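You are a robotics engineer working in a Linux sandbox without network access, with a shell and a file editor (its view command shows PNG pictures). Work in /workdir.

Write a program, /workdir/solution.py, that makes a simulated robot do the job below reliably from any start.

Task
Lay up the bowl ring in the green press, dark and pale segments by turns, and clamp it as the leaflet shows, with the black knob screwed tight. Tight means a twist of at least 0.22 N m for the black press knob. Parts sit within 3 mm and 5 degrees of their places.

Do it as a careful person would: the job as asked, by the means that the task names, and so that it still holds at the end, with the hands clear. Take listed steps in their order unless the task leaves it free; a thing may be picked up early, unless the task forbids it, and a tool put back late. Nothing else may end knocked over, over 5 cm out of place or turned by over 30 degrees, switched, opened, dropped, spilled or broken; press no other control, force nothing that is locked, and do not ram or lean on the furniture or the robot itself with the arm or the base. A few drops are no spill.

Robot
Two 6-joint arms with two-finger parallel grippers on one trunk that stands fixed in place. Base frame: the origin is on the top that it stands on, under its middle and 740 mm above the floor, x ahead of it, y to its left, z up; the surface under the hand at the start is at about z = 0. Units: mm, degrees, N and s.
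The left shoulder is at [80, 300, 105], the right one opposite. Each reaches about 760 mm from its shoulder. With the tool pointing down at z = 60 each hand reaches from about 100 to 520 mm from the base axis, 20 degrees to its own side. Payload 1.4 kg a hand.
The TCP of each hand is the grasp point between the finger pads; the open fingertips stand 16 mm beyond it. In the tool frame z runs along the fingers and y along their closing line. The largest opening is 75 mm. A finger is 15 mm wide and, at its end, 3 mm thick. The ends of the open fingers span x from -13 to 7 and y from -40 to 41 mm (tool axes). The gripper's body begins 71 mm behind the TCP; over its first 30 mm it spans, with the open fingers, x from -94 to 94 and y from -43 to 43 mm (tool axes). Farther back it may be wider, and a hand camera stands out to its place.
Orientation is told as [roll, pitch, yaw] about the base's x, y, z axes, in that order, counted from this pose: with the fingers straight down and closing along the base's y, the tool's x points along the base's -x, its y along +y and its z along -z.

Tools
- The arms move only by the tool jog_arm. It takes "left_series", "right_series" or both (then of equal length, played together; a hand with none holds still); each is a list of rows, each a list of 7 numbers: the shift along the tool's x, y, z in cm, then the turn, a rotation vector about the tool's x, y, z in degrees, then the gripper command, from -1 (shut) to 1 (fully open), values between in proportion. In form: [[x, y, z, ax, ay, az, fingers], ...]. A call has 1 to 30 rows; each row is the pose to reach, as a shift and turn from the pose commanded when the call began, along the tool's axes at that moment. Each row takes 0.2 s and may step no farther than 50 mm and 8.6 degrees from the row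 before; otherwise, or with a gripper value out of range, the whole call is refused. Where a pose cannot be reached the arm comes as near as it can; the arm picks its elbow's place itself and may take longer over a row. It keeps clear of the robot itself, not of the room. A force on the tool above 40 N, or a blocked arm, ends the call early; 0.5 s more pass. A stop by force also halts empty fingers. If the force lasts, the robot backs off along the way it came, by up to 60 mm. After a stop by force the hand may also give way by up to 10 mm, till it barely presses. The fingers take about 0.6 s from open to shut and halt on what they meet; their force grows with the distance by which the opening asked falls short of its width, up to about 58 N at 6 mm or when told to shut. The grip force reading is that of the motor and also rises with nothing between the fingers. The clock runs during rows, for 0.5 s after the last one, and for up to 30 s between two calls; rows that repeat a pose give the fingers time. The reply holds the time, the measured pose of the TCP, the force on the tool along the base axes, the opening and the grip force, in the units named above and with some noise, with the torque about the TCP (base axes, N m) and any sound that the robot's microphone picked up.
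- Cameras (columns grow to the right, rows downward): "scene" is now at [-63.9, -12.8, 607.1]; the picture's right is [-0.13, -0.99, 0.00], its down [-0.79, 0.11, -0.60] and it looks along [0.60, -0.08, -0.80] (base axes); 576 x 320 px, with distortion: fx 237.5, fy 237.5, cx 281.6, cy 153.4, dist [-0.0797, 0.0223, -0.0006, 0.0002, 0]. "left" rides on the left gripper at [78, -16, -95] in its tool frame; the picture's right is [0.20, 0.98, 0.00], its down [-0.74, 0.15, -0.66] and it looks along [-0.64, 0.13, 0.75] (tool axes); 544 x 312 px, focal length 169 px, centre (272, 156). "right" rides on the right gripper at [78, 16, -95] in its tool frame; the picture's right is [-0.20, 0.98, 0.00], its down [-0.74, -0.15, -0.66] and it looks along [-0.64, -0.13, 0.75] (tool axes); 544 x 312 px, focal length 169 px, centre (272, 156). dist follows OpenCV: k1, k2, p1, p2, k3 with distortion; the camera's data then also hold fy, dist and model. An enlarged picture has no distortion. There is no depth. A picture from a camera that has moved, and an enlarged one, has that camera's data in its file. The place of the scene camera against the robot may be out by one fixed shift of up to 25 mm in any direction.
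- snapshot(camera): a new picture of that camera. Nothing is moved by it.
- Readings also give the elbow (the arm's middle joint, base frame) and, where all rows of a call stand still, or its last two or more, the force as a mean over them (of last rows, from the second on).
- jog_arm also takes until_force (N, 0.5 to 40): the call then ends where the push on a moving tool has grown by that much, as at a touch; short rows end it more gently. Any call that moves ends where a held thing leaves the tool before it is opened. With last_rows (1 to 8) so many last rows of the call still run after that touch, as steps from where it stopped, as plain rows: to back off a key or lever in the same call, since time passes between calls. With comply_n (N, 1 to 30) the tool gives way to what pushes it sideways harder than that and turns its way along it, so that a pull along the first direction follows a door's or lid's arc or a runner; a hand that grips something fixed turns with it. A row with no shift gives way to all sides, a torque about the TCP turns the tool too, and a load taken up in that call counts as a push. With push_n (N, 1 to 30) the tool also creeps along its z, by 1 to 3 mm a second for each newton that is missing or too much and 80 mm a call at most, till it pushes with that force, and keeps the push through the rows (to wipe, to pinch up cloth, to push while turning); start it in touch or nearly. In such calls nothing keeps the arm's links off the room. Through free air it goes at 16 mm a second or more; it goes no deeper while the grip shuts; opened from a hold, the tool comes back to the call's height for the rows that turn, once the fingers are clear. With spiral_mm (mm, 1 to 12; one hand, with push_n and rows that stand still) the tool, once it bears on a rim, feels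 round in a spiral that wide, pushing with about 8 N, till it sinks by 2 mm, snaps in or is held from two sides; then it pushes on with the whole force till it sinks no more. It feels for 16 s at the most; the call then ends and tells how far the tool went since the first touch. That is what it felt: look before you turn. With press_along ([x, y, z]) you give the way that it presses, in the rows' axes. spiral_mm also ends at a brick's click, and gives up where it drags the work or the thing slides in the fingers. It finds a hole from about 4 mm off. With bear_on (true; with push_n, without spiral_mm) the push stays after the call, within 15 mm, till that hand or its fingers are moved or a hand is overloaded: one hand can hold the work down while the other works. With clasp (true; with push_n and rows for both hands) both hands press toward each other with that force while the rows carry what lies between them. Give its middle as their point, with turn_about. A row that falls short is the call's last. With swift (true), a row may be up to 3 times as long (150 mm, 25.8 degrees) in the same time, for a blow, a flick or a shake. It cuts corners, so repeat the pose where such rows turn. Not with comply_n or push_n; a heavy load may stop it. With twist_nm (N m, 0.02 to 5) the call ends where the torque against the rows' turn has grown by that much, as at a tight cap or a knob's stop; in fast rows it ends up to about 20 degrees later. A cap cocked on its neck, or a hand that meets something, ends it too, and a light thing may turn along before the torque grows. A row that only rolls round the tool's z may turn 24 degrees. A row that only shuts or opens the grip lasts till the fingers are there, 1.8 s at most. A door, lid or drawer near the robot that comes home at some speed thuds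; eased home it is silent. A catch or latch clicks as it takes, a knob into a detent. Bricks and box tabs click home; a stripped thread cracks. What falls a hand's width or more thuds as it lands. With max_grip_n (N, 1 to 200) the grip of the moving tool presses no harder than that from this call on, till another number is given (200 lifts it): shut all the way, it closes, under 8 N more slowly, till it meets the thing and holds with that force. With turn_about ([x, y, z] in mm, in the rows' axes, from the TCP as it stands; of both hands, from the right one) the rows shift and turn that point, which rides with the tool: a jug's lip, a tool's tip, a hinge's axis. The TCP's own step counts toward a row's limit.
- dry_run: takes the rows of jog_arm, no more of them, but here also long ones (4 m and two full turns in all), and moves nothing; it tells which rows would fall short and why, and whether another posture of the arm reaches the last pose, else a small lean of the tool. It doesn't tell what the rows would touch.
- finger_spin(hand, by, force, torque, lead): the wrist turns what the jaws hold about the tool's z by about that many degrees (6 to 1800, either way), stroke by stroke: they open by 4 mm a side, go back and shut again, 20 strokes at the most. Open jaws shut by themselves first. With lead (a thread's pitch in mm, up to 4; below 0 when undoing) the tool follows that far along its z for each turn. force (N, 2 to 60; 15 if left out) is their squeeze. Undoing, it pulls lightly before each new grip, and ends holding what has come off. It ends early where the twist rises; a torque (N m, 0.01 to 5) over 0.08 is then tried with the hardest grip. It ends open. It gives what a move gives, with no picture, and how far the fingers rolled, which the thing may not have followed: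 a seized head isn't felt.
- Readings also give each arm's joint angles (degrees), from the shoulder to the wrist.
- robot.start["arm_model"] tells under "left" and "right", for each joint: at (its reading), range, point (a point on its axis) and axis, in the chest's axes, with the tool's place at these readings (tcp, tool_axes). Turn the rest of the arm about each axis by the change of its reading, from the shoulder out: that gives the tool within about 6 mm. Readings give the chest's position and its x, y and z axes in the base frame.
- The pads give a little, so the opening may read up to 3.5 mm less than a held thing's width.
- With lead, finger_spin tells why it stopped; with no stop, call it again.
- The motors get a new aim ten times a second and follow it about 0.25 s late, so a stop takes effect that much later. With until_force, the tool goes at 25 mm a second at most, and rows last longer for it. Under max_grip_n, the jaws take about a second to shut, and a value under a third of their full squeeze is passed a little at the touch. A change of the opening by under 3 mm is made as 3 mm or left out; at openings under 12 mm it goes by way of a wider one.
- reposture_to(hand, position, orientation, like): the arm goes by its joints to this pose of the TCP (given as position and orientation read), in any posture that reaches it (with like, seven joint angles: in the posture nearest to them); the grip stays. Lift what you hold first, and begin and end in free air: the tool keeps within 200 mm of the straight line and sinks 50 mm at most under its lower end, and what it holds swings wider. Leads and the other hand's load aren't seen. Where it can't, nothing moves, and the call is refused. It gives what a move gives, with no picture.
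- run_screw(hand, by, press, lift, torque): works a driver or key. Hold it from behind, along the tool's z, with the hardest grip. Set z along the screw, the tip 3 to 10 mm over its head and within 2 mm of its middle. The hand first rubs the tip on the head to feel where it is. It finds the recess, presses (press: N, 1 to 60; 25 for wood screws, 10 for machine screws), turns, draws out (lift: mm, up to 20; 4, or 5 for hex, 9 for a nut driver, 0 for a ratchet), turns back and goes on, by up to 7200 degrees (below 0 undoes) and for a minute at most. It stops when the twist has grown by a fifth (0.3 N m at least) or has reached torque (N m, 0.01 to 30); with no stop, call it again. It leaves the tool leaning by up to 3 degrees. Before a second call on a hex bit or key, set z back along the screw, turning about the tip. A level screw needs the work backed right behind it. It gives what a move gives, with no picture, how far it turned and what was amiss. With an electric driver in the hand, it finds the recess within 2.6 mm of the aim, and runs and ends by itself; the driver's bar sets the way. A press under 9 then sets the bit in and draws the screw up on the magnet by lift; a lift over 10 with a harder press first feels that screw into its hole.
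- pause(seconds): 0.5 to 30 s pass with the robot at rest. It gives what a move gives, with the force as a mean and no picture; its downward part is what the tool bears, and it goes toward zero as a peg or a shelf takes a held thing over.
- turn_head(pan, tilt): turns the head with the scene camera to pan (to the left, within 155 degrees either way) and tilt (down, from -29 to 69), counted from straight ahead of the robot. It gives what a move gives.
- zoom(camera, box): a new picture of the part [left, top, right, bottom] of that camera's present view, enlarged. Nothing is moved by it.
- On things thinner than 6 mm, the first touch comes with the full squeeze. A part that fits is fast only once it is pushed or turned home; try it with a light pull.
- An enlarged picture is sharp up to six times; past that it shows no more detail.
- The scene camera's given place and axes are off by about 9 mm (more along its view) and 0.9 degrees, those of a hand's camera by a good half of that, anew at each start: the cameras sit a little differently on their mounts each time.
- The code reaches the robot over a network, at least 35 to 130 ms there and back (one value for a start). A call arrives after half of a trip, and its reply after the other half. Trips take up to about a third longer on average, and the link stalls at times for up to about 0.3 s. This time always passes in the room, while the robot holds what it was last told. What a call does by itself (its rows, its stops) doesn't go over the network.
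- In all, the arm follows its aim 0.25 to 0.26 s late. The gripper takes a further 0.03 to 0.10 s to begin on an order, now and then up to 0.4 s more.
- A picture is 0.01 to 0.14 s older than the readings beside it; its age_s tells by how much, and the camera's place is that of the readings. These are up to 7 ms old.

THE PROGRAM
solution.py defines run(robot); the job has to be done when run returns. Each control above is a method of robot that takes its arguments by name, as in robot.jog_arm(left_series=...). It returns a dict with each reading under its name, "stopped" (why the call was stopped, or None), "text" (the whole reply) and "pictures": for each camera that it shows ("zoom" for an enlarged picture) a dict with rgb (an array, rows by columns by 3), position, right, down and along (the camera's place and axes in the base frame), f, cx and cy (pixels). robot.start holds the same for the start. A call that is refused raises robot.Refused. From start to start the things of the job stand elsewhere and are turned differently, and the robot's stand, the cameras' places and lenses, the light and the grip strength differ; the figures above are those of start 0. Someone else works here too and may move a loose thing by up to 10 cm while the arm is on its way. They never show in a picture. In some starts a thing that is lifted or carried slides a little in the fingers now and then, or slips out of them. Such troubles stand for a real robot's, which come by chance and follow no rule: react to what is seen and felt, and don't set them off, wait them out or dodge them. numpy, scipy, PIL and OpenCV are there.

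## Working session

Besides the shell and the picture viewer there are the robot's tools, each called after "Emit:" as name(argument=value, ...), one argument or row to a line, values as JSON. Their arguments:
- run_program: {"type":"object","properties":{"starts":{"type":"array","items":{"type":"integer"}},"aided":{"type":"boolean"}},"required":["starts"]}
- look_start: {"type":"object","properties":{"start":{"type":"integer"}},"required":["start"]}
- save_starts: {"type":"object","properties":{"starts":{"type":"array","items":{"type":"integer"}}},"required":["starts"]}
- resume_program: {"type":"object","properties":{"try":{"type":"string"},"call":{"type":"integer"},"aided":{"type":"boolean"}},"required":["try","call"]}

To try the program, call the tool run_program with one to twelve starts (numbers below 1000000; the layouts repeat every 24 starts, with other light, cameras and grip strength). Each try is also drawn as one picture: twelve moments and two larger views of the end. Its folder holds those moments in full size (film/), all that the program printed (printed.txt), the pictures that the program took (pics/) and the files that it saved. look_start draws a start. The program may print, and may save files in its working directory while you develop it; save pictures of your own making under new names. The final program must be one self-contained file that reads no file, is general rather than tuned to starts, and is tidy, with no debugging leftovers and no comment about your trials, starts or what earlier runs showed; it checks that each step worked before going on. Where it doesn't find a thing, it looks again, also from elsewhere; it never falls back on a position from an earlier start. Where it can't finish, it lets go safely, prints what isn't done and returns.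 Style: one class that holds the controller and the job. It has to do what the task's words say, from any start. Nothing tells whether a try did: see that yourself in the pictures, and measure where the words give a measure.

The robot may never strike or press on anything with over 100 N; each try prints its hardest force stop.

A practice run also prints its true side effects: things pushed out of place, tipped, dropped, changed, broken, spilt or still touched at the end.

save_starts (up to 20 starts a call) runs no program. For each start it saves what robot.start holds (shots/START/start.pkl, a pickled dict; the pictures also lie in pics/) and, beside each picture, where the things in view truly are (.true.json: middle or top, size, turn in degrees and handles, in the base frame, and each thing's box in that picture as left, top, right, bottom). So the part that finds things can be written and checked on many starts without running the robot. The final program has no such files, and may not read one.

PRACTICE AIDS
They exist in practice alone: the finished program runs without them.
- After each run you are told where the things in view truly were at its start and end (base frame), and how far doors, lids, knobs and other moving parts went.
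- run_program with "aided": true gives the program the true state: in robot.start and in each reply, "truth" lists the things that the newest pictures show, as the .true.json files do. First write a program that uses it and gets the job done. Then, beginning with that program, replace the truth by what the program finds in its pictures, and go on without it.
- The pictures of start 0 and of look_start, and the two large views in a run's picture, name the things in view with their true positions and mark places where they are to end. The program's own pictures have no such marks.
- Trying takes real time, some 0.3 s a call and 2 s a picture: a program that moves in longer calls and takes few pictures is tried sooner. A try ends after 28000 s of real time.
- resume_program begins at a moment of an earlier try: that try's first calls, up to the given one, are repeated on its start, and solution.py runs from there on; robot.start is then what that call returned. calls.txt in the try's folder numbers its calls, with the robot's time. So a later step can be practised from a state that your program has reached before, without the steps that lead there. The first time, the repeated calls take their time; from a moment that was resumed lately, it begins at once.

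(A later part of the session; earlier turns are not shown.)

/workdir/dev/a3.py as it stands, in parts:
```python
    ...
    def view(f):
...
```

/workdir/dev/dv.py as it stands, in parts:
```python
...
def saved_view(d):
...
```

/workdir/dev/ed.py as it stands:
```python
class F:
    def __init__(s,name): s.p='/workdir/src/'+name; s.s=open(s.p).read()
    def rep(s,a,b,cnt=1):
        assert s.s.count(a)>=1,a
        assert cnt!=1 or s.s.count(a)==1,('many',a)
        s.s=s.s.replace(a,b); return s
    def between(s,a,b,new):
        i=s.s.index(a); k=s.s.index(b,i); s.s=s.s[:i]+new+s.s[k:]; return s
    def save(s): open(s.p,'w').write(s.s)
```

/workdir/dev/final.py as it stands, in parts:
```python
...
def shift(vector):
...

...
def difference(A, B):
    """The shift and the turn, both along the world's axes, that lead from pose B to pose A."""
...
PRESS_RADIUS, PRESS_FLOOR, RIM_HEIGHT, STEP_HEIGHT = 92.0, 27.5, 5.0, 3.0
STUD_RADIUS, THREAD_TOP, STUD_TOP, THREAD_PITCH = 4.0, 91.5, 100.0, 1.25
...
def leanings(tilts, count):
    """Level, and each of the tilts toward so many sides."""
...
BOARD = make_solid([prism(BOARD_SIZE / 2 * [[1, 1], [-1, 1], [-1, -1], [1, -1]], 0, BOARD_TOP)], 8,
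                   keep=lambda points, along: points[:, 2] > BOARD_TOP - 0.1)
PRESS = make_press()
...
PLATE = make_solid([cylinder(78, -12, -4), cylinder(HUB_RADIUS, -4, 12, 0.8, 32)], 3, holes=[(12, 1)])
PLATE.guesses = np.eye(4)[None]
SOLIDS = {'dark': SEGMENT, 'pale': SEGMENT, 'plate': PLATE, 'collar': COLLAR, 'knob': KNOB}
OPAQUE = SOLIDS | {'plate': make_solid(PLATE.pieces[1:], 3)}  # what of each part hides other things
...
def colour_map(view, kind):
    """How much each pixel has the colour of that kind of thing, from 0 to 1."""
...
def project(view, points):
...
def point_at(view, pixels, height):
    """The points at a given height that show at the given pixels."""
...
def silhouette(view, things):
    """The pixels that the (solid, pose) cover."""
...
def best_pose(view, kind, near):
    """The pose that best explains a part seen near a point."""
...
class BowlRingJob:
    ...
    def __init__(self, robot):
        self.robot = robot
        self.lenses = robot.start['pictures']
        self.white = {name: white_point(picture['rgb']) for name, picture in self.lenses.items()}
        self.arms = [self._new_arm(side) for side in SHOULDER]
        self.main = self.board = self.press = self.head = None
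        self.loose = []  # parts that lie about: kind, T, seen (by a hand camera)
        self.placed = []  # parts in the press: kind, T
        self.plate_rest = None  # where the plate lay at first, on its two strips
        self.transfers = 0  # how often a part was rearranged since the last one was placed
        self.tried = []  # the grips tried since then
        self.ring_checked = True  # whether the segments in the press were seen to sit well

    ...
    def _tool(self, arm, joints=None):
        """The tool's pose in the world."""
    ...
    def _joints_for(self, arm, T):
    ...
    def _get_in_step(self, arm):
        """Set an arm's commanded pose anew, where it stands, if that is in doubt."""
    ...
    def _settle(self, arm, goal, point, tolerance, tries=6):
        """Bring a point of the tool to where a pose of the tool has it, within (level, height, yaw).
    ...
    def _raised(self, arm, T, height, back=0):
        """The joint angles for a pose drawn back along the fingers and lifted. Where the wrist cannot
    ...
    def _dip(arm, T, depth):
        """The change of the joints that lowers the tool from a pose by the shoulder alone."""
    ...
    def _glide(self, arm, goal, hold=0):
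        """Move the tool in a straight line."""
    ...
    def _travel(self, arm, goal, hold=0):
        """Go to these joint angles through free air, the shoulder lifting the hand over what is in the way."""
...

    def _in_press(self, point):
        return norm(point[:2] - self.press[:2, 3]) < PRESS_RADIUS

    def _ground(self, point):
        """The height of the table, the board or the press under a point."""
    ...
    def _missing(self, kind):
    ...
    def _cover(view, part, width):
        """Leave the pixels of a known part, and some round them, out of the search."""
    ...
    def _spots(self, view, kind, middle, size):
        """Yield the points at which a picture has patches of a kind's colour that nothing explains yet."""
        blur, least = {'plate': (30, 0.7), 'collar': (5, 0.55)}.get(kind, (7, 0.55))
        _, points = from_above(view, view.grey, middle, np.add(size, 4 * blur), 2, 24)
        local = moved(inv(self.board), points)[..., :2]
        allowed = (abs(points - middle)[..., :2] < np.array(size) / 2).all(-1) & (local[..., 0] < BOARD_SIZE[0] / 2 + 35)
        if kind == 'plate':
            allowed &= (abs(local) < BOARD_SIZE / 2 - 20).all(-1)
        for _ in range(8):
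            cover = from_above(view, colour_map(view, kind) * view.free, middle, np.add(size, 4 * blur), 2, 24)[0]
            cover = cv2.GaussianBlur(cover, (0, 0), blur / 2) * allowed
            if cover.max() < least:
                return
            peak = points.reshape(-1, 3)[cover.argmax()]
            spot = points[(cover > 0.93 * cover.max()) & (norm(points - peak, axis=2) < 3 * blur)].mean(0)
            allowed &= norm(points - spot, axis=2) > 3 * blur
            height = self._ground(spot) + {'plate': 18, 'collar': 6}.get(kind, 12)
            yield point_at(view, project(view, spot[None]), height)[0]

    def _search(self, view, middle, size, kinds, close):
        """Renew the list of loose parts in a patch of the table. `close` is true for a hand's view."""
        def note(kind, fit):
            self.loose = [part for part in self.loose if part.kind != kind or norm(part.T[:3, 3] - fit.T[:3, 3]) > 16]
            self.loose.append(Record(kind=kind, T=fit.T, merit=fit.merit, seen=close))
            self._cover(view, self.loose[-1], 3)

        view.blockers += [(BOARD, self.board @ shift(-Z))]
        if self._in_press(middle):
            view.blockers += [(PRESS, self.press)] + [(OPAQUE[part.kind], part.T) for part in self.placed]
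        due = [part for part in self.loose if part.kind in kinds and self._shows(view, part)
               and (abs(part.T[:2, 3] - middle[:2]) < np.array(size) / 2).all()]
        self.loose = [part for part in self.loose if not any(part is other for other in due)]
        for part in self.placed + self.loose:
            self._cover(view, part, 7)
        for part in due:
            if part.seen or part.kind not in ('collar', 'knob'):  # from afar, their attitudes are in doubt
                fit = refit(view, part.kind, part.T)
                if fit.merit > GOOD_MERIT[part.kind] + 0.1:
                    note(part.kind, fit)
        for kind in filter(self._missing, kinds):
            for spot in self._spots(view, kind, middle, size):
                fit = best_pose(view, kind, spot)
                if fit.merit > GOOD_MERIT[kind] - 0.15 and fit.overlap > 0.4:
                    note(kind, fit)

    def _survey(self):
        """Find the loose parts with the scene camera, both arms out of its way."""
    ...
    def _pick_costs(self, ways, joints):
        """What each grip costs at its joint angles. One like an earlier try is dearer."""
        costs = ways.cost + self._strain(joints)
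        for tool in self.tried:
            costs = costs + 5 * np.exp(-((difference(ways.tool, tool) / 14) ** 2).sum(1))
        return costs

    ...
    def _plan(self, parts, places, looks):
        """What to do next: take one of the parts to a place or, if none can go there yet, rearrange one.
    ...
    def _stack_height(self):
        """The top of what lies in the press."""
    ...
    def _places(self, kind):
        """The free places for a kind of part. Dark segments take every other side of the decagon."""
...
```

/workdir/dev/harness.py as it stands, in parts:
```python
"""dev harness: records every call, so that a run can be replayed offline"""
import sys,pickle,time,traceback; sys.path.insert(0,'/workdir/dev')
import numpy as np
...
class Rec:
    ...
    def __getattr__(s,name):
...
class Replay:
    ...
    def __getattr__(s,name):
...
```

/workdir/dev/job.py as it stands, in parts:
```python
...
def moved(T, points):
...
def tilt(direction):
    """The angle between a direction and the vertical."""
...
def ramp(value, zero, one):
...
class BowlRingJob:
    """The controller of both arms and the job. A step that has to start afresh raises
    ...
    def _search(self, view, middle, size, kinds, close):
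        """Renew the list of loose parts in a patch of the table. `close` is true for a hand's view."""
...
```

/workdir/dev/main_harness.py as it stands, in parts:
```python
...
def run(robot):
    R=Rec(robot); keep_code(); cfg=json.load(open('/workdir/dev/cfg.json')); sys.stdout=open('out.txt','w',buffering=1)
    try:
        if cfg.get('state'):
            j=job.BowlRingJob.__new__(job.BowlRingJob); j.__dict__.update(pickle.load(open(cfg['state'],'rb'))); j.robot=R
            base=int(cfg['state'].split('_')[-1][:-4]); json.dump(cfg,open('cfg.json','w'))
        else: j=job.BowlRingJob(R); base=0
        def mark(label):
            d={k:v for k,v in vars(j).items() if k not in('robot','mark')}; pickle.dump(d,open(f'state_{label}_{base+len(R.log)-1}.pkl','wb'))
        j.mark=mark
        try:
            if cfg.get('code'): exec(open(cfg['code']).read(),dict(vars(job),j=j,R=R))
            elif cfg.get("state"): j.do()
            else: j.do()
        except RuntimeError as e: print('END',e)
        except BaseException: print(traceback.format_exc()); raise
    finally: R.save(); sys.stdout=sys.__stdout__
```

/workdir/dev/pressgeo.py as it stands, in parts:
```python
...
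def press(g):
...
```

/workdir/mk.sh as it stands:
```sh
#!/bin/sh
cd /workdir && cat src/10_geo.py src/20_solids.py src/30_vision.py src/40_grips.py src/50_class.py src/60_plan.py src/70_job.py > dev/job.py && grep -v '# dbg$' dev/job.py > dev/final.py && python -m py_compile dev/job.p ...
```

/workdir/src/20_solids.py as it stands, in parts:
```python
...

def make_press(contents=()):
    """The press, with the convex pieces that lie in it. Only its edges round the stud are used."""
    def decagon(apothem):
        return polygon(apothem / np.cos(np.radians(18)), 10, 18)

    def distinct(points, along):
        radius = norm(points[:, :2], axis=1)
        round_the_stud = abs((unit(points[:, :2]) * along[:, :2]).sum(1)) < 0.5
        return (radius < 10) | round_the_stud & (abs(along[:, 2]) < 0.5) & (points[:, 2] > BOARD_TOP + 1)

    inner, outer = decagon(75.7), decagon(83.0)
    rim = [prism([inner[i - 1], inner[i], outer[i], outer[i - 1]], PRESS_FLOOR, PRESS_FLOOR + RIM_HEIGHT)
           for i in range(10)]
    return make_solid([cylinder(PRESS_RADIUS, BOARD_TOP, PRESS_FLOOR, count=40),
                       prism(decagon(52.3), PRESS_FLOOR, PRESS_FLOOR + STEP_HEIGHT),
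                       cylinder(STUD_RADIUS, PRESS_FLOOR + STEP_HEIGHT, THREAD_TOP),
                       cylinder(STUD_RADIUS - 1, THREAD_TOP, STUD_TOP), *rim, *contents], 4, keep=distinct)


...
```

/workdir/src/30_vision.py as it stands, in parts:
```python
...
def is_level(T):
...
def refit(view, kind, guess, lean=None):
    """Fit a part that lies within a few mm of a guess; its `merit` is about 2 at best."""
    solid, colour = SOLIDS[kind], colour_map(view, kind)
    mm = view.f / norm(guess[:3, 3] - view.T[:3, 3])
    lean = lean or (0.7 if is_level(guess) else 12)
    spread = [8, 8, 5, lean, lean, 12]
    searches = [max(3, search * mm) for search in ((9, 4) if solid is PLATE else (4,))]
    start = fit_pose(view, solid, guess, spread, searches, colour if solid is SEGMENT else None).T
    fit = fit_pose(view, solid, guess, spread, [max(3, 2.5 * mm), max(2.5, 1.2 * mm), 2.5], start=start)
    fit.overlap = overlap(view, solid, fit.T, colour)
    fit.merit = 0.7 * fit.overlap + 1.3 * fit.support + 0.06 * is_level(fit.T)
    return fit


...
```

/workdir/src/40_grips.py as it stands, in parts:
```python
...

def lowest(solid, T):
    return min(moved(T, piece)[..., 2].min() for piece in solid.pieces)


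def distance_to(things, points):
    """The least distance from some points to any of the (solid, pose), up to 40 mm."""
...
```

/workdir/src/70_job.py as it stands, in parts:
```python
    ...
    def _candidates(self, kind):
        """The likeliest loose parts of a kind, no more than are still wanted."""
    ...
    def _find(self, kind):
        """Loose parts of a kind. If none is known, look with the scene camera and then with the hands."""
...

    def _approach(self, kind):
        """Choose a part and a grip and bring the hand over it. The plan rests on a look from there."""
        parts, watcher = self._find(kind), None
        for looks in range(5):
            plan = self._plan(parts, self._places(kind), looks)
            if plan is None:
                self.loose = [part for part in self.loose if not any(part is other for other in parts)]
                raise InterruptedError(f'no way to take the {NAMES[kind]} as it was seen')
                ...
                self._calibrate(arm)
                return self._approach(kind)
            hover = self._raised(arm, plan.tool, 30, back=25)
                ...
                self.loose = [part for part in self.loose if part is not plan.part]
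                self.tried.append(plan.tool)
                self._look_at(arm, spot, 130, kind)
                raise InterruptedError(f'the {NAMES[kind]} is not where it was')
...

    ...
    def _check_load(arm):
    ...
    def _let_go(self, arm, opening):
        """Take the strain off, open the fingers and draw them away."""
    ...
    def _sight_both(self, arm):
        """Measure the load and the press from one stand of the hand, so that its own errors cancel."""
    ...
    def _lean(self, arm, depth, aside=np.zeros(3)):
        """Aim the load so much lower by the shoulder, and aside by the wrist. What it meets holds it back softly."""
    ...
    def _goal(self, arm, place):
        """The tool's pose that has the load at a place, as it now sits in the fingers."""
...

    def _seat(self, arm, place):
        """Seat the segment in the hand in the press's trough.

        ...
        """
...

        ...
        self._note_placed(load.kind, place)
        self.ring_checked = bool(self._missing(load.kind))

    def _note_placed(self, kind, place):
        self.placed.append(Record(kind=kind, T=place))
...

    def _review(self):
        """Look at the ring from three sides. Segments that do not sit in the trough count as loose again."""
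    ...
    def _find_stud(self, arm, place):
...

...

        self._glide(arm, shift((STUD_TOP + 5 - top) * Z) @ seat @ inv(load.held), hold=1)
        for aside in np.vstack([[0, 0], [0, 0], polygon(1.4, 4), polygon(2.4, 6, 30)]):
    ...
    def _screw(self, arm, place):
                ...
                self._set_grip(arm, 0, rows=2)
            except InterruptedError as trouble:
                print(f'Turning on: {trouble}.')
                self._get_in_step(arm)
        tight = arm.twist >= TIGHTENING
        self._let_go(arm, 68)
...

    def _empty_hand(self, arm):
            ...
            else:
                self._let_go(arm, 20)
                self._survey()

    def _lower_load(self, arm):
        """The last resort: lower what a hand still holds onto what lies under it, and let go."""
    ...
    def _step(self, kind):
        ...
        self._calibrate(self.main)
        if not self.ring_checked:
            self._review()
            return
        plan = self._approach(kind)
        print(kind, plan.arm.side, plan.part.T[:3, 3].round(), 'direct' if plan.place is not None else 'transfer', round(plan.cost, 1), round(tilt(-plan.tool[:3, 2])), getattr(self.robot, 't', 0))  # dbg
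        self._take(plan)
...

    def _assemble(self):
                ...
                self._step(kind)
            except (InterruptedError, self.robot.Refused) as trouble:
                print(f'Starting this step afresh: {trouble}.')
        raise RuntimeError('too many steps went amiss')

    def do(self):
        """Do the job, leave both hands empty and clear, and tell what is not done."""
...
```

```bash
cd /workdir && cp dev/final.py dev/final_027.py && cp -r src tmp/src_027 && cat > tmp/edit48.py <<'E'
import sys; sys.path.insert(0,'/workdir/dev')
from ed import F
j=F('70_job.py')
j.between("    def _seat(self, arm, place):","    def _note_placed",'''    def _slide_in(self, arm, place, miss):
        """Slide the segment in the hand till it drops into the trough: outward from the low inner step,
        inward from the higher rim. `miss` tells how far it is out, aside and up from its place."""
        push, turns = 4, 0
        self._lean(arm, min(miss()[2], 11) + 2.5)
        while turns < 2 and miss()[2] < 7:
            out, aside, up = miss()
            self._lean(arm, up + 2, place[:3, :2] @ [push - out, -aside])
            print('    after', miss(), push)  # dbg
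            up = miss()[2]
            if push > 0 and up < 1.4:
                return
            if push < 0:
                push = 4 if push < -14 or up < 3.5 else push - 5
            elif push > 13 or up > 4.2 and not turns:
                push, turns = -5, turns + 1
            else:
                push += 5

    def _seat(self, arm, place):
        """Seat the segment in the hand in the press's trough.

        It comes down just inside its place. Between neighbours it first comes in from outside, like a wedge.
        """
        outward, load = place[:3, 0], arm.load
        between = any(norm((part.T - place)[:2, 3]) < 55 for part in self.placed + self.loose)

        def miss():
            return difference(self._tool(arm) @ load.held, goal @ load.held)[:3] @ place[:3, :3]

        for allowed in (1.4, 1.4, 2.2):
            self._travel(arm, self._raised(arm, shift(18 * between * outward) @ self._goal(arm, place), 32), hold=4)
            self._sight_both(arm)
            goal = self._goal(arm, place)
            inside = self._tool(arm, self._joints_for(arm, shift(2 * Z - 0.6 * outward) @ goal) + self._dip(arm, goal, -6))
            if between:
                self._settle(arm, shift(18 * outward + 24 * Z) @ inside, load.held, (2.5, 8, 2), tries=3)
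                self._glide(arm, shift(18 * outward) @ inside, hold=1)
                self._settle(arm, shift(18 * outward) @ inside, load.held, (1.5, 1.5, 1.2), tries=4)
            if not between or miss()[2] < 13:
                self._glide(arm, inside, hold=1)
                self._settle(arm, inside, load.held, (0.8 if between else 0.6, 2, 1), tries=4 if between else 6)
                print('    inside', miss())  # dbg
                self._slide_in(arm, place, miss)
            self._check_load(arm)
            if miss()[2] < allowed:
                break
            self._glide(arm, shift(30 * Z) @ self._tool(arm))
        else:
            self.ring_checked = False
            raise InterruptedError('the segment does not go down into the trough')
        self._let_go(arm, 32)
        self._note_placed(load.kind, place)
        self.ring_checked = self.ring_checked and bool(self._missing(load.kind))

''')
j.rep("shift((STUD_TOP + 5 - top) * Z) @ seat @ inv(load.held), hold=1)","shift((STUD_TOP + 8 - top) * Z) @ seat @ inv(load.held), hold=1)")
j.rep('''    def _approach(self, kind):
        """Choose a part and a grip and bring the hand over it. The plan rests on a look from there."""
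        parts, watcher = self._find(kind), None
        for looks in range(5):
            plan = self._plan(parts, self._places(kind), looks)''','''    def _approach(self, parts, places):
        """Choose one of the parts and a grip and bring the hand over it. The plan rests on a look from there."""
        kind, watcher = parts[0].kind, None
        for looks in range(5):
            plan = self._plan(parts, places, looks)''')
j.rep("return self._approach(kind)","return self._approach(parts, places)")
j.rep('''                self.tried.append(plan.tool)
                self._look_at''','''                self.tried.append((plan.tool, 30))
                self._look_at''')
j.rep("        self.tried.append(plan.tool)\n","        self.tried.append((plan.tool, 14))\n")
j.rep('''        if not self.ring_checked:
            self._review()
            return
        plan = self._approach(kind)
''','''        if self.ring_checked:
            plan = self._approach(self._find(kind), self._places(kind))
        elif strays := [part for part in self._candidates(kind) if self._in_press(part.T[:3, 3], SOLIDS[kind].radius - 10)]:
            plan = self._approach(strays, [])  # what has fallen onto the ring has to go before that is looked over
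        else:
            self._review()
            return
''')
j.rep('''                self._let_go(arm, 20)
                self._survey()
''','''                self._let_go(arm, 20)
                self.ring_checked = not (self.placed and self._missing('plate'))
                self._survey()
''')
j.rep('''            except InterruptedError as trouble:
                print(f'Turning on: {trouble}.')
                self._get_in_step(arm)
''','''            except (InterruptedError, self.robot.Refused) as trouble:
                print(f'Turning on: {trouble}.')
                self._get_in_step(arm)
            self._check_load(arm)
''')
j.save()
p=F('60_plan.py')
p.rep('''        for tool in self.tried:
            costs = costs + 5 * np.exp(-((difference(ways.tool, tool) / 14) ** 2).sum(1))''','''        for tool, likeness in self.tried:
            costs = costs + 5 * np.exp(-((difference(ways.tool, tool) / likeness) ** 2).sum(1))''').save()
c=F('50_class.py')
c.rep("# the grips tried since then","# the grips tried since then, and within how many mm and degrees another is like each")
c.rep('''    def _in_press(self, point):
        return norm(point[:2] - self.press[:2, 3]) < PRESS_RADIUS
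''','''    def _in_press(self, point, margin=0):
        return norm(point[:2] - self.press[:2, 3]) < PRESS_RADIUS + margin
''')
c.rep('''        """Yield the points at which a picture has patches of a kind's colour that nothing explains yet."""''',
'''        """For each patch of a kind's colour that nothing explains yet, yield the points at which such a
        part may lie: on the ground and, at the press, on what lies in that."""''')
c.rep('''            height = self._ground(spot) + {'plate': 18, 'collar': 6}.get(kind, 12)
            yield point_at(view, project(view, spot[None]), height)[0]
''','''            heights = np.array([[self._ground(spot)], [min(self._stack_height(), PRESS_FLOOR + 30)]])
            low, high = point_at(view, project(view, spot[None]), heights + {'plate': 18, 'collar': 6}.get(kind, 12))
            yield [low, high] if self.placed and self._in_press(high, 2 * blur) else [low]
''')
c.rep('''        view.blockers += [(BOARD, self.board @ shift(-Z))]
        if self._in_press(middle):
            view.blockers += [(PRESS, self.press)] + [(OPAQUE[part.kind], part.T) for part in self.placed]
''','''        press = [(PRESS, self.press)] + [(OPAQUE[part.kind], part.T) for part in self.placed]
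        view.blockers += [(BOARD, self.board @ shift(-Z))] + press * self._in_press(middle)
        colour_map(view, 'plate')[silhouette(view, press) > 0] = 0.5  # against these it has no colour of its own
''')
c.rep('''        for part in self.placed + self.loose:
            self._cover(view, part, 7)
''','''        for part in [part for part in self.placed if self._missing(part.kind)] + self.loose:
            self._cover(view, part, 7)
''')
c.rep('''            for spot in self._spots(view, kind, middle, size):
                fit = best_pose(view, kind, spot)
''','''            for points in self._spots(view, kind, middle, size):
                fit = max((best_pose(view, kind, point) for point in points), key=lambda fit: fit.merit)
''')
c.rep("+ press * self._in_press(middle)","+ (press if self._in_press(middle) else [])")
c.save()
F('20_solids.py').rep("PLATE.guesses = np.eye(4)[None]","PLATE.guesses = np.array(leanings([14, 28, 40], 12))").save()
E
python tmp/edit48.py && ./mk.sh && cat dev/harness.py && python - <<'E'
import pickle
L=pickle.load(open('/workdir/runs/027_start34/log.pkl','rb'))
print([t for t in L[344][2]['truth'] if 'collar' in t['name']])
E
```

```text
  1793 dev/job.py
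  1770 dev/final.py
  3563 total
"""dev harness: records every call, so that a run can be replayed offline"""
import sys,pickle,time,traceback; sys.path.insert(0,'/workdir/dev')
import numpy as np
np.set_printoptions(precision=1,suppress=True,linewidth=200)
class Rec:
    def __init__(s,robot): s._r=robot; s.start=robot.start; s.Refused=robot.Refused; s.log=[('start',{},robot.start)]; s.t=0; s.truth=robot.start.get('truth')
    def __getattr__(s,name):
        def f(**k):
            r=getattr(s._r,name)(**k); s.log.append((name,k,r)); s.t=r.get('t',s.t); s.truth=r.get('truth',s.truth); return r
        return f
    def save(s): pickle.dump(s.log,open('log.pkl','wb'))
class Done(BaseException): pass
class Replay:
    class Refused(Exception): pass
    def __init__(s,run):
        import glob; s.log=pickle.load(open(glob.glob(f'/workdir/runs/{run}*/log.pkl')[0],'rb')); s.start=s.log[0][2]; s.i=0; s.t=0; s.truth=s.start.get('truth')
    def __getattr__(s,name):
        def f(**k):
            s.i+=1
            if s.i>=len(s.log) or s.log[s.i][0]!=name: raise Done(f'{s.i} {name}')
            r=s.log[s.i][2]; s.t=r.get('t',s.t); s.truth=r.get('truth',s.truth); return r
        return f
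def keep_code():
    import shutil; shutil.copy('/workdir/dev/job.py','job_used.py')
def load_code(run):
    import glob,importlib.util
    sp=importlib.util.spec_from_file_location('job',glob.glob(f'/workdir/runs/{run}*/job_used.py')[0]); m=importlib.util.module_from_spec(sp); sys.modules['job']=m; sp.loader.exec_module(m); return m
[{'name': 'brass collar', 'centre': [628.0, 123.0, 13.0], 'size': [26.0, 26.0, 10.0], 'yaw': 25.0, 'tilt': 47, 'foot_top_z': [-2.0, 28.0]}]
```

```bash
cd /workdir && python - <<'E'
import sys; sys.path.insert(0,'/workdir/dev')
from ed import F
F('70_job.py').rep("self.ring_checked = self.ring_checked and bool(self._missing(load.kind))","self.ring_checked = bool(self._missing(load.kind))").save()
s=open('dev/main_harness.py').read()
s=s.replace("        j.mark=mark\n","""        j.mark=mark
        if cfg.get('drop'): inject(j,R,cfg['drop'])
""")
open('dev/main_harness.py','w').write(s)
open('dev/harness.py','a').write('''
def inject(j,R,budget):
    """practice only: open the fingers during some carries, to exercise the recovery"""
    import os,zlib
    rng=np.random.default_rng(zlib.crc32(os.getcwd().encode())); budget=dict(budget); state={}
    take,travel,survey=j._take,j._travel,j._survey
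    def _take(plan):
        state.clear(); take(plan); k=plan.part.kind
        if plan.place is not None and budget.get(k,0)>0 and (k not in('dark','pale') or rng.random()<0.35): state['kind']=k
    def _travel(arm,goal,hold=0):
        if 'kind' in state and arm.load: state['now']=arm.side
        try: travel(arm,goal,hold)
        finally: state.pop('now',None)
    def jog_arm(**k):
        rows=k.get(state.get('now','')+'_series')
        if rows and len(rows)>6:
            kind=state.pop('kind'); state.pop('now'); budget[kind]-=1; n=len(rows)-4
            i=int(rng.integers(int(n*0.45),n+1))
            for r in rows[i:i+2]: r[6]=0.9
            print('DROP',kind,i,'of',n,R.t)
        return Rec.__getattr__(R,'jog_arm')(**k)
    def _survey():
        survey()
        if j.placed:
            for p in j.loose:
                if p.kind==next(filter(j._missing,('dark','pale','plate','collar','knob'))): print('  found',p.kind,(p.T[:3,3]-j.press[:3,3]).round(),round(np.degrees(np.arccos(p.T[2,2]))),round(p.merit,2))
    j._take,j._travel,j._survey,R.jog_arm=_take,_travel,_survey,jog_arm
''')
E
./mk.sh && echo '{"drop":{"dark":1,"pale":1,"plate":2,"collar":1,"knob":1}}' > dev/cfg.json && cp dev/main_harness.py solution.py
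```

```text
  1793 dev/job.py
  1770 dev/final.py
  3563 total
```

Emit:
run_program(
  starts=[48,49,51,52,53,54,55,57],
  aided=true,
)

```text
start 48: the program ran to its end; ended at 8 s after 4 calls; force stops 0; side effects: none; picture: runs/028_start48/film.png
truly, at the start (base frame, mm): walnut segment middle [280.0, 80.0, 25.0], turned -90.0 degrees; maple segment middle [280.0, 5.0, 25.0], turned 90.0 degrees; walnut segment middle [257.0, -66.0, 25.0], turned 91.0 degrees; maple segment middle [346.0, 123.0, 25.0], turned -38.0 degrees; walnut segment middle [372.0, 26.0, 25.0], turned -4.0 degrees; maple segment middle [346.0, -70.0, 25.0], turned -90.0 degrees; walnut segment middle [520.0, 87.0, 25.0], turned -1.0 degrees; maple segment middle [275.0, -370.0, 25.0], turned -82.0 degrees; maple segment middle [247.0, -512.0, 25.0], turned -140.0 degrees; clear press plate middle [460.0, -420.0, 33.0], turned -90.0 degrees; brass collar middle [515.0, -111.0, 19.0], turned 126.0 degrees; black press knob middle [400.0, -565.0, 25.0], turned -176.0 degrees; ring press middle [370.0, -220.0, 57.0], turned -90.0 degrees; bowl ring board middle [400.0, -220.0, 11.0], turned -90.0 degrees; truck chassis middle [410.0, 550.0, 149.0], turned 92.0 degrees; truck chassis middle [410.0, 550.0, 167.0], turned 91.0 degrees
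truly, at the end (base frame, mm): walnut segment middle [280.0, 80.0, 25.0], turned -90.0 degrees; maple segment middle [280.0, 5.0, 25.0], turned 90.0 degrees; walnut segment middle [257.0, -66.0, 25.0], turned 91.0 degrees; maple segment middle [346.0, 123.0, 25.0], turned -38.0 degrees; walnut segment middle [372.0, 26.0, 25.0], turned -4.0 degrees; maple segment middle [346.0, -70.0, 25.0], turned -90.0 degrees; walnut segment middle [520.0, 87.0, 25.0], turned -1.0 degrees; maple segment middle [275.0, -370.0, 25.0], turned -82.0 degrees; walnut segment middle [242.0, -435.0, 25.0], turned -166.0 degrees; maple segment middle [247.0, -512.0, 25.0], turned -140.0 degrees; clear press plate middle [460.0, -420.0, 33.0], turned -90.0 degrees; brass collar middle [515.0, -111.0, 19.0], turned 126.0 degrees; black press knob middle [400.0, -565.0, 25.0], turned -176.0 degrees; wheel tray middle [180.0, 570.0, 163.0], turned 89.0 degrees; truck chassis middle [410.0, 550.0, 185.0], turned 92.0 degrees; truck chassis middle [410.0, 550.0, 167.0], turned 91.0 degrees

start 49: the program ran to its end; ended at 8 s after 4 calls; force stops 0; side effects: none; picture: runs/028_start49/film.png
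truly, at the start (base frame, mm): walnut segment middle [280.0, 80.0, 25.0], turned -90.0 degrees; maple segment middle [205.0, 28.0, 11.0], turned 139.0 degrees; walnut segment middle [234.0, -162.0, 25.0], turned 90.0 degrees; maple segment middle [346.0, 80.0, 25.0], turned 82.0 degrees; walnut segment middle [332.0, 27.0, 25.0], turned -171.0 degrees; maple segment middle [346.0, -70.0, 25.0], turned -90.0 degrees; walnut segment middle [412.0, 80.0, 25.0], turned 90.0 degrees; maple segment middle [202.0, -307.0, 11.0], turned 91.0 degrees; maple segment middle [249.0, -560.0, 25.0], turned -133.0 degrees; clear press plate middle [460.0, -420.0, 33.0], turned -90.0 degrees; brass collar middle [408.0, -52.0, 19.0], turned -150.0 degrees; black press knob middle [355.0, -530.0, 25.0], turned -180.0 degrees; ring press middle [370.0, -220.0, 57.0], turned -90.0 degrees; bowl ring board middle [400.0, -220.0, 11.0], turned -90.0 degrees; truck chassis middle [410.0, 550.0, 149.0], turned 92.0 degrees; truck chassis middle [410.0, 550.0, 167.0], turned 91.0 degrees
truly, at the end (base frame, mm): walnut segment middle [280.0, 80.0, 25.0], turned -90.0 degrees; maple segment middle [205.0, 28.0, 11.0], turned 139.0 degrees; walnut segment middle [234.0, -162.0, 25.0], turned 90.0 degrees; maple segment middle [346.0, 80.0, 25.0], turned 82.0 degrees; walnut segment middle [332.0, 27.0, 25.0], turned -171.0 degrees; maple segment middle [346.0, -70.0, 25.0], turned -90.0 degrees; walnut segment middle [412.0, 80.0, 25.0], turned 90.0 degrees; maple segment middle [202.0, -307.0, 11.0], turned 91.0 degrees; walnut segment middle [210.0, -450.0, 11.0], turned -82.0 degrees; maple segment middle [249.0, -560.0, 25.0], turned -133.0 degrees; clear press plate middle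 [460.0, -420.0, 33.0], turned -90.0 degrees; brass collar middle [408.0, -52.0, 19.0], turned -150.0 degrees; black press knob middle [355.0, -530.0, 25.0], turned -180.0 degrees; truck chassis middle [410.0, 550.0, 185.0], turned 92.0 degrees; truck chassis middle [410.0, 550.0, 167.0], turned 91.0 degrees; truck chassis middle [410.0, 550.0, 149.0], turned 92.0 degrees

start 51: the program ran to its end; ended at 8 s after 4 calls; force stops 0; side effects: none; picture: runs/028_start51/film.png
truly, at the start (base frame, mm): walnut segment middle [291.0, 88.0, 25.0], turned 8.0 degrees; maple segment middle [330.0, 5.0, 25.0], turned 90.0 degrees; walnut segment middle [262.0, -38.0, 19.0], turned 15.0 degrees; maple segment middle [409.0, 97.0, 25.0], turned -30.0 degrees; walnut segment middle [396.0, 5.0, 25.0], turned -96.0 degrees; maple segment middle [396.0, -70.0, 25.0], turned -90.0 degrees; walnut segment middle [523.0, 109.0, 25.0], turned -28.0 degrees; maple segment middle [284.0, -384.0, 25.0], turned 56.0 degrees; walnut segment middle [255.0, -483.0, 11.0], turned 180.0 degrees; maple segment middle [329.0, -544.0, 25.0], turned 13.0 degrees; clear press plate middle [510.0, -420.0, 33.0], turned -90.0 degrees; brass collar middle [581.0, -149.0, 19.0], turned 111.0 degrees; black press knob middle [445.0, -558.0, 25.0], turned 170.0 degrees; truck chassis middle [460.0, 550.0, 149.0], turned 92.0 degrees; truck chassis middle [460.0, 550.0, 167.0], turned 91.0 degrees; truck chassis middle [460.0, 550.0, 185.0], turned 92.0 degrees
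truly, at the end (base frame, mm): walnut segment middle [291.0, 88.0, 25.0], turned 8.0 degrees; maple segment middle [330.0, 5.0, 25.0], turned 90.0 degrees; walnut segment middle [262.0, -38.0, 19.0], turned 15.0 degrees; maple segment middle [409.0, 97.0, 25.0], turned -30.0 degrees; walnut segment middle [396.0, 5.0, 25.0], turned -96.0 degrees; maple segment middle [396.0, -70.0, 25.0], turned -90.0 degrees; walnut segment middle [523.0, 109.0, 25.0], turned -28.0 degrees; maple segment middle [284.0, -384.0, 25.0], turned 56.0 degrees; walnut segment middle [255.0, -483.0, 11.0], turned 180.0 degrees; maple segment middle [329.0, -544.0, 25.0], turned 13.0 degrees; clear press plate middle [510.0, -420.0, 33.0], turned -90.0 degrees; brass collar middle [581.0, -149.0, 19.0], turned 111.0 degrees; black press knob middle [445.0, -558.0, 25.0], turned 170.0 degrees; wheel tray middle [230.0, 570.0, 163.0], turned 89.0 degrees; truck chassis middle [460.0, 550.0, 185.0], turned 92.0 degrees; truck chassis middle [460.0, 550.0, 167.0], turned 91.0 degrees

start 52: the program ran to its end; ended at 8 s after 4 calls; force stops 0; side effects: none; picture: runs/028_start52/film.png
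truly, at the start (base frame, mm): walnut segment middle [280.0, 80.0, 25.0], turned -90.0 degrees; maple segment middle [251.0, 18.0, 25.0], turned -2.0 degrees; walnut segment middle [280.0, -70.0, 25.0], turned -82.0 degrees; maple segment middle [395.0, 103.0, 25.0], turned -14.0 degrees; walnut segment middle [392.0, 5.0, 25.0], turned -149.0 degrees; maple segment middle [328.0, -46.0, 25.0], turned -104.0 degrees; walnut segment middle [509.0, 95.0, 25.0], turned 129.0 degrees; maple segment middle [275.0, -370.0, 25.0], turned -82.0 degrees; walnut segment middle [272.0, -471.0, 25.0], turned -63.0 degrees; maple segment middle [282.0, -542.0, 25.0], turned -129.0 degrees; clear press plate middle [460.0, -420.0, 33.0], turned -90.0 degrees; brass collar middle [551.0, -74.0, 19.0], turned -38.0 degrees; black press knob middle [392.0, -549.0, 25.0], turned -92.0 degrees; ring press middle [370.0, -220.0, 57.0], turned -90.0 degrees; bowl ring board middle [400.0, -220.0, 11.0], turned -90.0 degrees; truck chassis middle [410.0, 550.0, 149.0], turned 92.0 degrees
truly, at the end (base frame, mm): walnut segment middle [280.0, 80.0, 25.0], turned -90.0 degrees; maple segment middle [251.0, 18.0, 25.0], turned -2.0 degrees; walnut segment middle [280.0, -70.0, 25.0], turned -82.0 degrees; maple segment middle [395.0, 103.0, 25.0], turned -14.0 degrees; walnut segment middle [392.0, 5.0, 25.0], turned -149.0 degrees; maple segment middle [328.0, -46.0, 25.0], turned -104.0 degrees; walnut segment middle [509.0, 95.0, 25.0], turned 129.0 degrees; maple segment middle [275.0, -370.0, 25.0], turned -82.0 degrees; walnut segment middle [272.0, -471.0, 25.0], turned -63.0 degrees; maple segment middle [282.0, -542.0, 25.0], turned -129.0 degrees; clear press plate middle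 [460.0, -420.0, 33.0], turned -90.0 degrees; brass collar middle [551.0, -74.0, 19.0], turned -38.0 degrees; black press knob middle [392.0, -549.0, 25.0], turned -92.0 degrees; truck chassis middle [410.0, 550.0, 185.0], turned 92.0 degrees; truck chassis middle [410.0, 550.0, 167.0], turned 91.0 degrees; truck chassis middle [410.0, 550.0, 149.0], turned 92.0 degrees

start 53: the program ran to its end; ended at 8 s after 4 calls; force stops 0; side effects: none; picture: runs/028_start53/film.png
truly, at the start (base frame, mm): walnut segment middle [326.0, 506.0, 11.0], turned 171.0 degrees; maple segment middle [260.0, 414.0, 11.0], turned 87.0 degrees; walnut segment middle [267.0, 332.0, 19.0], turned -59.0 degrees; maple segment middle [454.0, 474.0, 25.0], turned -44.0 degrees; walnut segment middle [386.0, 422.0, 25.0], turned -11.0 degrees; maple segment middle [396.0, 280.0, 25.0], turned -90.0 degrees; walnut segment middle [523.0, 463.0, 25.0], turned 116.0 degrees; maple segment middle [256.0, -23.0, 11.0], turned 9.0 degrees; walnut segment middle [325.0, -95.0, 25.0], turned 82.0 degrees; maple segment middle [258.0, -127.0, 11.0], turned 88.0 degrees; clear press plate middle [510.0, -70.0, 33.0], turned -90.0 degrees; brass collar middle [596.0, 41.0, 19.0], turned -16.0 degrees; black press knob middle [453.0, -212.0, 25.0], turned -122.0 degrees; wheel tray middle [230.0, 920.0, 163.0], turned 89.0 degrees; truck chassis middle [460.0, 900.0, 149.0], turned 92.0 degrees; truck chassis middle [460.0, 900.0, 167.0], turned 91.0 degrees
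truly, at the end (base frame, mm): walnut segment middle [326.0, 506.0, 11.0], turned 171.0 degrees; maple segment middle [260.0, 414.0, 11.0], turned 87.0 degrees; walnut segment middle [267.0, 332.0, 19.0], turned -59.0 degrees; maple segment middle [454.0, 474.0, 25.0], turned -44.0 degrees; walnut segment middle [386.0, 422.0, 25.0], turned -11.0 degrees; maple segment middle [396.0, 280.0, 25.0], turned -90.0 degrees; walnut segment middle [523.0, 463.0, 25.0], turned 116.0 degrees; maple segment middle [256.0, -23.0, 11.0], turned 9.0 degrees; walnut segment middle [325.0, -95.0, 25.0], turned 82.0 degrees; maple segment middle [258.0, -127.0, 11.0], turned 88.0 degrees; clear press plate middle [510.0, -70.0, 33.0], turned -90.0 degrees; brass collar middle [596.0, 41.0, 19.0], turned -16.0 degrees; black press knob middle [453.0, -212.0, 25.0], turned -122.0 degrees; wheel tray middle [230.0, 920.0, 163.0], turned 89.0 degrees

start 54: the program ran to its end; ended at 8 s after 4 calls; force stops 0; side effects: none; picture: runs/028_start54/film.png
truly, at the start (base frame, mm): walnut segment middle [342.0, 439.0, 25.0], turned -112.0 degrees; maple segment middle [251.0, 402.0, 11.0], turned 101.0 degrees; walnut segment middle [318.0, 308.0, 25.0], turned -110.0 degrees; maple segment middle [412.0, 447.0, 25.0], turned 177.0 degrees; walnut segment middle [398.0, 375.0, 25.0], turned -6.0 degrees; maple segment middle [396.0, 280.0, 25.0], turned -90.0 degrees; walnut segment middle [491.0, 471.0, 25.0], turned -32.0 degrees; maple segment middle [253.0, -8.0, 11.0], turned -66.0 degrees; walnut segment middle [342.0, -110.0, 25.0], turned 173.0 degrees; maple segment middle [325.0, -201.0, 25.0], turned -19.0 degrees; clear press plate middle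 [510.0, -70.0, 33.0], turned -90.0 degrees; brass collar middle [514.0, 324.0, 19.0], turned -55.0 degrees; black press knob middle [405.0, -180.0, 25.0], turned -180.0 degrees; wheel tray middle [230.0, 920.0, 163.0], turned 89.0 degrees; truck chassis middle [460.0, 900.0, 149.0], turned 92.0 degrees; orange t-shirt middle [800.0, -298.0, 43.0], its own corners (two of the hem, then the upper outer ends) [[694.0, -276.0, 8.0], [915.0, -247.0, 17.0], [860.0, -302.0, 7.0], [767.0, -302.0, 7.0]], the middle of its top edge [896.0, -326.0, 8.0], 17% lying open
truly, at the end (base frame, mm): walnut segment middle [342.0, 439.0, 25.0], turned -112.0 degrees; maple segment middle [251.0, 402.0, 11.0], turned 101.0 degrees; walnut segment middle [318.0, 308.0, 25.0], turned -110.0 degrees; maple segment middle [412.0, 447.0, 25.0], turned 177.0 degrees; walnut segment middle [398.0, 375.0, 25.0], turned -6.0 degrees; maple segment middle [396.0, 280.0, 25.0], turned -90.0 degrees; walnut segment middle [491.0, 471.0, 25.0], turned -32.0 degrees; maple segment middle [253.0, -8.0, 11.0], turned -66.0 degrees; walnut segment middle [342.0, -110.0, 25.0], turned 173.0 degrees; maple segment middle [325.0, -201.0, 25.0], turned -19.0 degrees; clear press plate middle [510.0, -70.0, 33.0], turned -90.0 degrees; brass collar middle [514.0, 324.0, 19.0], turned -55.0 degrees; black press knob middle [405.0, -180.0, 25.0], turned -180.0 degrees; wheel tray middle [230.0, 920.0, 163.0], turned 89.0 degrees

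start 55: the program ran to its end; ended at 8 s after 4 calls; force stops 0; side effects: none; picture: runs/028_start55/film.png
truly, at the start (base frame, mm): walnut segment middle [312.0, 109.0, 25.0], turned -95.0 degrees; maple segment middle [330.0, 5.0, 25.0], turned 90.0 degrees; walnut segment middle [261.0, -69.0, 11.0], turned 114.0 degrees; maple segment middle [388.0, 123.0, 25.0], turned -77.0 degrees; walnut segment middle [396.0, 5.0, 25.0], turned -96.0 degrees; maple segment middle [382.0, -93.0, 25.0], turned -179.0 degrees; walnut segment middle [529.0, 41.0, 25.0], turned -6.0 degrees; maple segment middle [291.0, -375.0, 25.0], turned -160.0 degrees; walnut segment middle [325.0, -445.0, 25.0], turned 82.0 degrees; maple segment middle [344.0, -514.0, 25.0], turned 178.0 degrees; clear press plate middle [510.0, -420.0, 33.0], turned -90.0 degrees; brass collar middle [605.0, -262.0, 19.0], turned 25.0 degrees; black press knob middle [405.0, -530.0, 25.0], turned 180.0 degrees; truck chassis middle [460.0, 550.0, 149.0], turned 92.0 degrees; truck chassis middle [460.0, 550.0, 167.0], turned 91.0 degrees; truck chassis middle [460.0, 550.0, 185.0], turned 92.0 degrees
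truly, at the end (base frame, mm): walnut segment middle [312.0, 109.0, 25.0], turned -95.0 degrees; maple segment middle [330.0, 5.0, 25.0], turned 90.0 degrees; walnut segment middle [261.0, -69.0, 11.0], turned 114.0 degrees; maple segment middle [388.0, 123.0, 25.0], turned -77.0 degrees; walnut segment middle [396.0, 5.0, 25.0], turned -96.0 degrees; maple segment middle [382.0, -93.0, 25.0], turned -179.0 degrees; walnut segment middle [529.0, 41.0, 25.0], turned -6.0 degrees; maple segment middle [291.0, -375.0, 25.0], turned -160.0 degrees; walnut segment middle [325.0, -445.0, 25.0], turned 82.0 degrees; maple segment middle [344.0, -514.0, 25.0], turned 178.0 degrees; clear press plate middle [510.0, -420.0, 33.0], turned -90.0 degrees; brass collar middle [605.0, -262.0, 19.0], turned 25.0 degrees; black press knob middle [405.0, -530.0, 25.0], turned 180.0 degrees; wheel tray middle [230.0, 570.0, 163.0], turned 89.0 degrees; truck chassis middle [460.0, 550.0, 185.0], turned 92.0 degrees; truck chassis middle [460.0, 550.0, 167.0], turned 91.0 degrees

start 57: the program ran to its end; ended at 8 s after 4 calls; force stops 0; side effects: none; picture: runs/028_start57/film.png
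truly, at the start (base frame, mm): walnut segment middle [211.0, 39.0, 19.0], turned 28.0 degrees; maple segment middle [280.0, 5.0, 25.0], turned 90.0 degrees; walnut segment middle [251.0, -85.0, 25.0], turned -149.0 degrees; maple segment middle [345.0, 109.0, 25.0], turned 13.0 degrees; walnut segment middle [358.0, -1.0, 25.0], turned 84.0 degrees; maple segment middle [346.0, -70.0, 25.0], turned -90.0 degrees; walnut segment middle [442.0, 123.0, 25.0], turned 19.0 degrees; walnut segment middle [216.0, -484.0, 19.0], turned -149.0 degrees; maple segment middle [260.0, -594.0, 11.0], turned -5.0 degrees; clear press plate middle [460.0, -420.0, 33.0], turned -90.0 degrees; brass collar middle [519.0, -173.0, 19.0], turned -24.0 degrees; black press knob middle [387.0, -563.0, 25.0], turned -159.0 degrees; ring press middle [370.0, -220.0, 57.0], turned -90.0 degrees; bowl ring board middle [400.0, -220.0, 11.0], turned -90.0 degrees; truck chassis middle [410.0, 550.0, 149.0], turned 92.0 degrees; truck chassis middle [410.0, 550.0, 167.0], turned 91.0 degrees
truly, at the end (base frame, mm): walnut segment middle [211.0, 39.0, 19.0], turned 28.0 degrees; maple segment middle [280.0, 5.0, 25.0], turned 90.0 degrees; walnut segment middle [251.0, -85.0, 25.0], turned -149.0 degrees; maple segment middle [345.0, 109.0, 25.0], turned 13.0 degrees; walnut segment middle [358.0, -1.0, 25.0], turned 84.0 degrees; maple segment middle [346.0, -70.0, 25.0], turned -90.0 degrees; walnut segment middle [442.0, 123.0, 25.0], turned 19.0 degrees; maple segment middle [215.0, -403.0, 19.0], turned -151.0 degrees; maple segment middle [260.0, -594.0, 11.0], turned -5.0 degrees; clear press plate middle [460.0, -420.0, 33.0], turned -90.0 degrees; brass collar middle [519.0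, -173.0, 19.0], turned -24.0 degrees; black press knob middle [387.0, -563.0, 25.0], turned -159.0 degrees; truck chassis middle [410.0, 550.0, 185.0], turned 92.0 degrees; truck chassis middle [410.0, 550.0, 167.0], turned 91.0 degrees; truck chassis middle [410.0, 550.0, 149.0], turned 92.0 degrees; truck chassis middle [495.0, 550.0, 185.0], turned 93.0 degrees
```

```bash
cd /workdir && cat runs/028_start48/out.txt | tail -12
```

```text
Traceback (most recent call last):
  File "/workdir/dev/job.py", line 1780, in do
    self._assemble()
    ~~~~~~~~~~~~~~^^
  File "/workdir/dev/job.py", line 1771, in _assemble
    self.mark(kind)  # dbg
    ~~~~~~~~~^^^^^^
  File "solution.py", line 12, in mark
    d={k:v for k,v in vars(j).items() if k not in('robot','mark')}; pickle.dump(d,open(f'state_{label}_{base+len(R.log)-1}.pkl','wb'))
                                                                    ~~~~~~~~~~~^^^^^^^^^^^^^^^^^^^^^^^^^^^^^^^^^^^^^^^^^^^^^^^^^^^^^^^
AttributeError: Can't get local object 'inject.<locals>._take'
Not done: 5 x dark segment, 5 x pale segment, 1 x clear plate, 1 x brass collar, 1 x black knob.
```

```bash
cd /workdir && sed -i "s/if k not in('robot','mark')}/if k!='robot' and not callable(v)}/" dev/main_harness.py && cp dev/main_harness.py solution.py && cd dev && cat > t46.py <<'E'
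# regression: the present _search on the hand views of earlier runs
from dv import *
for run in sys.argv[1:]:
    V=pickle.load(open(f'/workdir/tmp/views_{run}.pkl','rb')); t0=time.time(); diff=0
    for d in V:
        v=saved_view(d); j=BowlRingJob.__new__(BowlRingJob); j.board=d['board']; j.press=d['press']
        j.placed=[Record(kind=k,T=T) for k,T in d['placed']]; old=[Record(kind=k,T=T,merit=m,seen=s) for k,T,m,s in d['old']]; j.loose=list(old)
        j._search(v,d['middle'],d['size'],d['kinds'],True)
        new=[(p.kind,p.T,p.merit) for p in j.loose if not any(p is o for o in old)]
        only=lambda A,B:[(k,(T[:3,3]-j.press[:3,3]).round(),round(float(tilt(T[:3,2]))),round(float(m),2)) for k,T,m in A if not any(k==k2 and norm(T[:3,3]-T2[:3,3])<1.5 and abs(T[2,2]-T2[2,2])<.05 for k2,T2,_ in B)]
        a,b=only(new,d['new']),only(d['new'],new)
        if a or b: print(run,d['i'],'now',a,'was',b)
    print(run,len(V),round(time.time()-t0))
E
export OMP_NUM_THREADS=1; (python t16.py 027_start37 027_start30 >/dev/null 2>&1; python t46.py 027_start37 027_start30 > ../tmp/a.txt 2>&1) & (python t16.py 027_start42 >/dev/null 2>&1; python t46.py 027_start42 027_start34 > ../tmp/b.txt 2>&1); wait; cat ../tmp/a.txt ../tmp/b.txt | cut -c1-200
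```

```text
027_start37 25 3
027_start30 316 now [('plate', array([ 130., -191.,  -18.]), 31, 1.3), ('plate', array([  91., -200.,   38.]), 11, 1.39)] was [('plate', array([  92., -201.,   35.]), 1, 1.76)]
027_start30 22 2
027_start42 546 now [('plate', array([ 128., -194.,  -15.]), 32, 1.46)] was []
027_start42 25 2
027_start34 35 5
```

```bash
cd /workdir && python - <<'E'
import sys; sys.path.insert(0,'/workdir/dev')
from ed import F
F('30_vision.py').rep("    fit.merit = 0.7 * fit.overlap + 1.3 * fit.support + 0.06 * is_level(fit.T)\n","""    sunk = ramp(lowest(solid, fit.T), -10, -30)  # nothing lies under the table
    fit.merit = 0.7 * fit.overlap + 1.3 * fit.support + 0.06 * is_level(fit.T) - sunk
""").save()
g=F('40_grips.py'); a="""def lowest(solid, T):
    return min(moved(T, piece)[..., 2].min() for piece in solid.pieces)


"""
g.rep(a,"").save()
F('20_solids.py').rep("def make_press(",a+"def make_press(").save()
E
./mk.sh; cd dev; export OMP_NUM_THREADS=1; python t46.py 027_start37 027_start30 027_start42 027_start34 | cut -c1-200; ls ../tmp/views_*; cat > t47.py <<'E'
# smoke test of the harness on a recorded start
import os,sys; os.chdir('/workdir/tmp'); sys.path.insert(0,'/workdir/dev')
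from harness import *
import main_harness
R=Replay(sys.argv[1]); 
try: main_harness.run(R)
except Done as e: print('done',e)
print(open('out.txt').read()[-1200:])
E
timeout 300 python t47.py 027_start30 | cut -c1-150; rm -f ../tmp/state_*.pkl ../tmp/log.pkl
```

```text
  1794 dev/job.py
  1771 dev/final.py
  3565 total
027_start37 25 3
027_start30 22 2
027_start42 25 2
027_start34 35 5
../tmp/views_019_start0.pkl
../tmp/views_019_start10.pkl
../tmp/views_019_start12.pkl
../tmp/views_019_start13.pkl
../tmp/views_019_start17.pkl
../tmp/views_019_start2.pkl
../tmp/views_019_start22.pkl
../tmp/views_019_start8.pkl
../tmp/views_021_start17.pkl
../tmp/views_021_start8.pkl
../tmp/views_022_start11.pkl
../tmp/views_022_start2.pkl
../tmp/views_025_start10.pkl
../tmp/views_025_start14.pkl
../tmp/views_025_start15.pkl
../tmp/views_025_start16.pkl
../tmp/views_025_start19.pkl
../tmp/views_025_start2.pkl
../tmp/views_025_start20.pkl
../tmp/views_025_start3.pkl
../tmp/views_027_start30.pkl
../tmp/views_027_start34.pkl
../tmp/views_027_start37.pkl
../tmp/views_027_start42.pkl
6  0.5  3.4]
  load knob 0.84 185 [-0.  -0.  -0.   0.  -0.1 -0.2]
  press True [-0.6 -0.1  0.2  0.1 -0.1 -0. ]
    aimed [0. 0.] [-0.5 -0.8  3.6] [-1.5 -1.2  3.7]
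  load knob 0.82 185 [ 0.  -0.  -0.   0.1  0.  -0.1]
  press True [ 0.7  1.1 -0.  -0.  -0.   0.1]
    aimed [0. 0.] [0.3 0.1 4.4] [0.1 0.5 4.2]
    leaned [ 0.2  0.4 -6. ]
    stroke 14 0.06 [-31.2  22.1  81.8  73.5  88.7 113.9] 38.8 654.9
    stroke 252 0.1 [-30.7  23.5  80.7  74.2  89.6 112.8] 38.6 676.1
    stroke 490 0.06 [-30.8  23.4  80.8  74.1  89.7 111.7] 38.6 697.3
    stroke 668 0.05 [-31.   23.9  80.6  73.9  89.3 110.4] 38.6 713.6
    stroke 846 0.08 [-30.7  24.1  80.7  73.7  89.2 110.1] 38.4 730.3
    stroke 1024 0.07 [-30.8  24.3  80.4  73.9  89.2 108.8] 38.4 746.2
    stroke 1202 0.05 [-30.8  24.4  80.8  73.3  88.9 108. ] 38.4 762.6
    stroke 1388 0.05 [-30.6  23.4  82.1  73.   89.  115. ] 38.4 779.2
    stroke 1626 0.09 [-30.8  23.4  82.1  73.1  89.5 114.1] 38.4 800.5
    stroke 1864 0.06 [-30.7  23.7  81.7  73.3  89.5 113.4] 38.4 821.3
    stroke 2103 0.1 [-30.7  23.4  82.2  72.9  89.6 113.5] 38.6 842.4
    stroke 2203 0.59 [-24.4  37.6  60.9  80.8  89.4 -19.7] 38.4 858.0
The ring is laid up and clamped.
```

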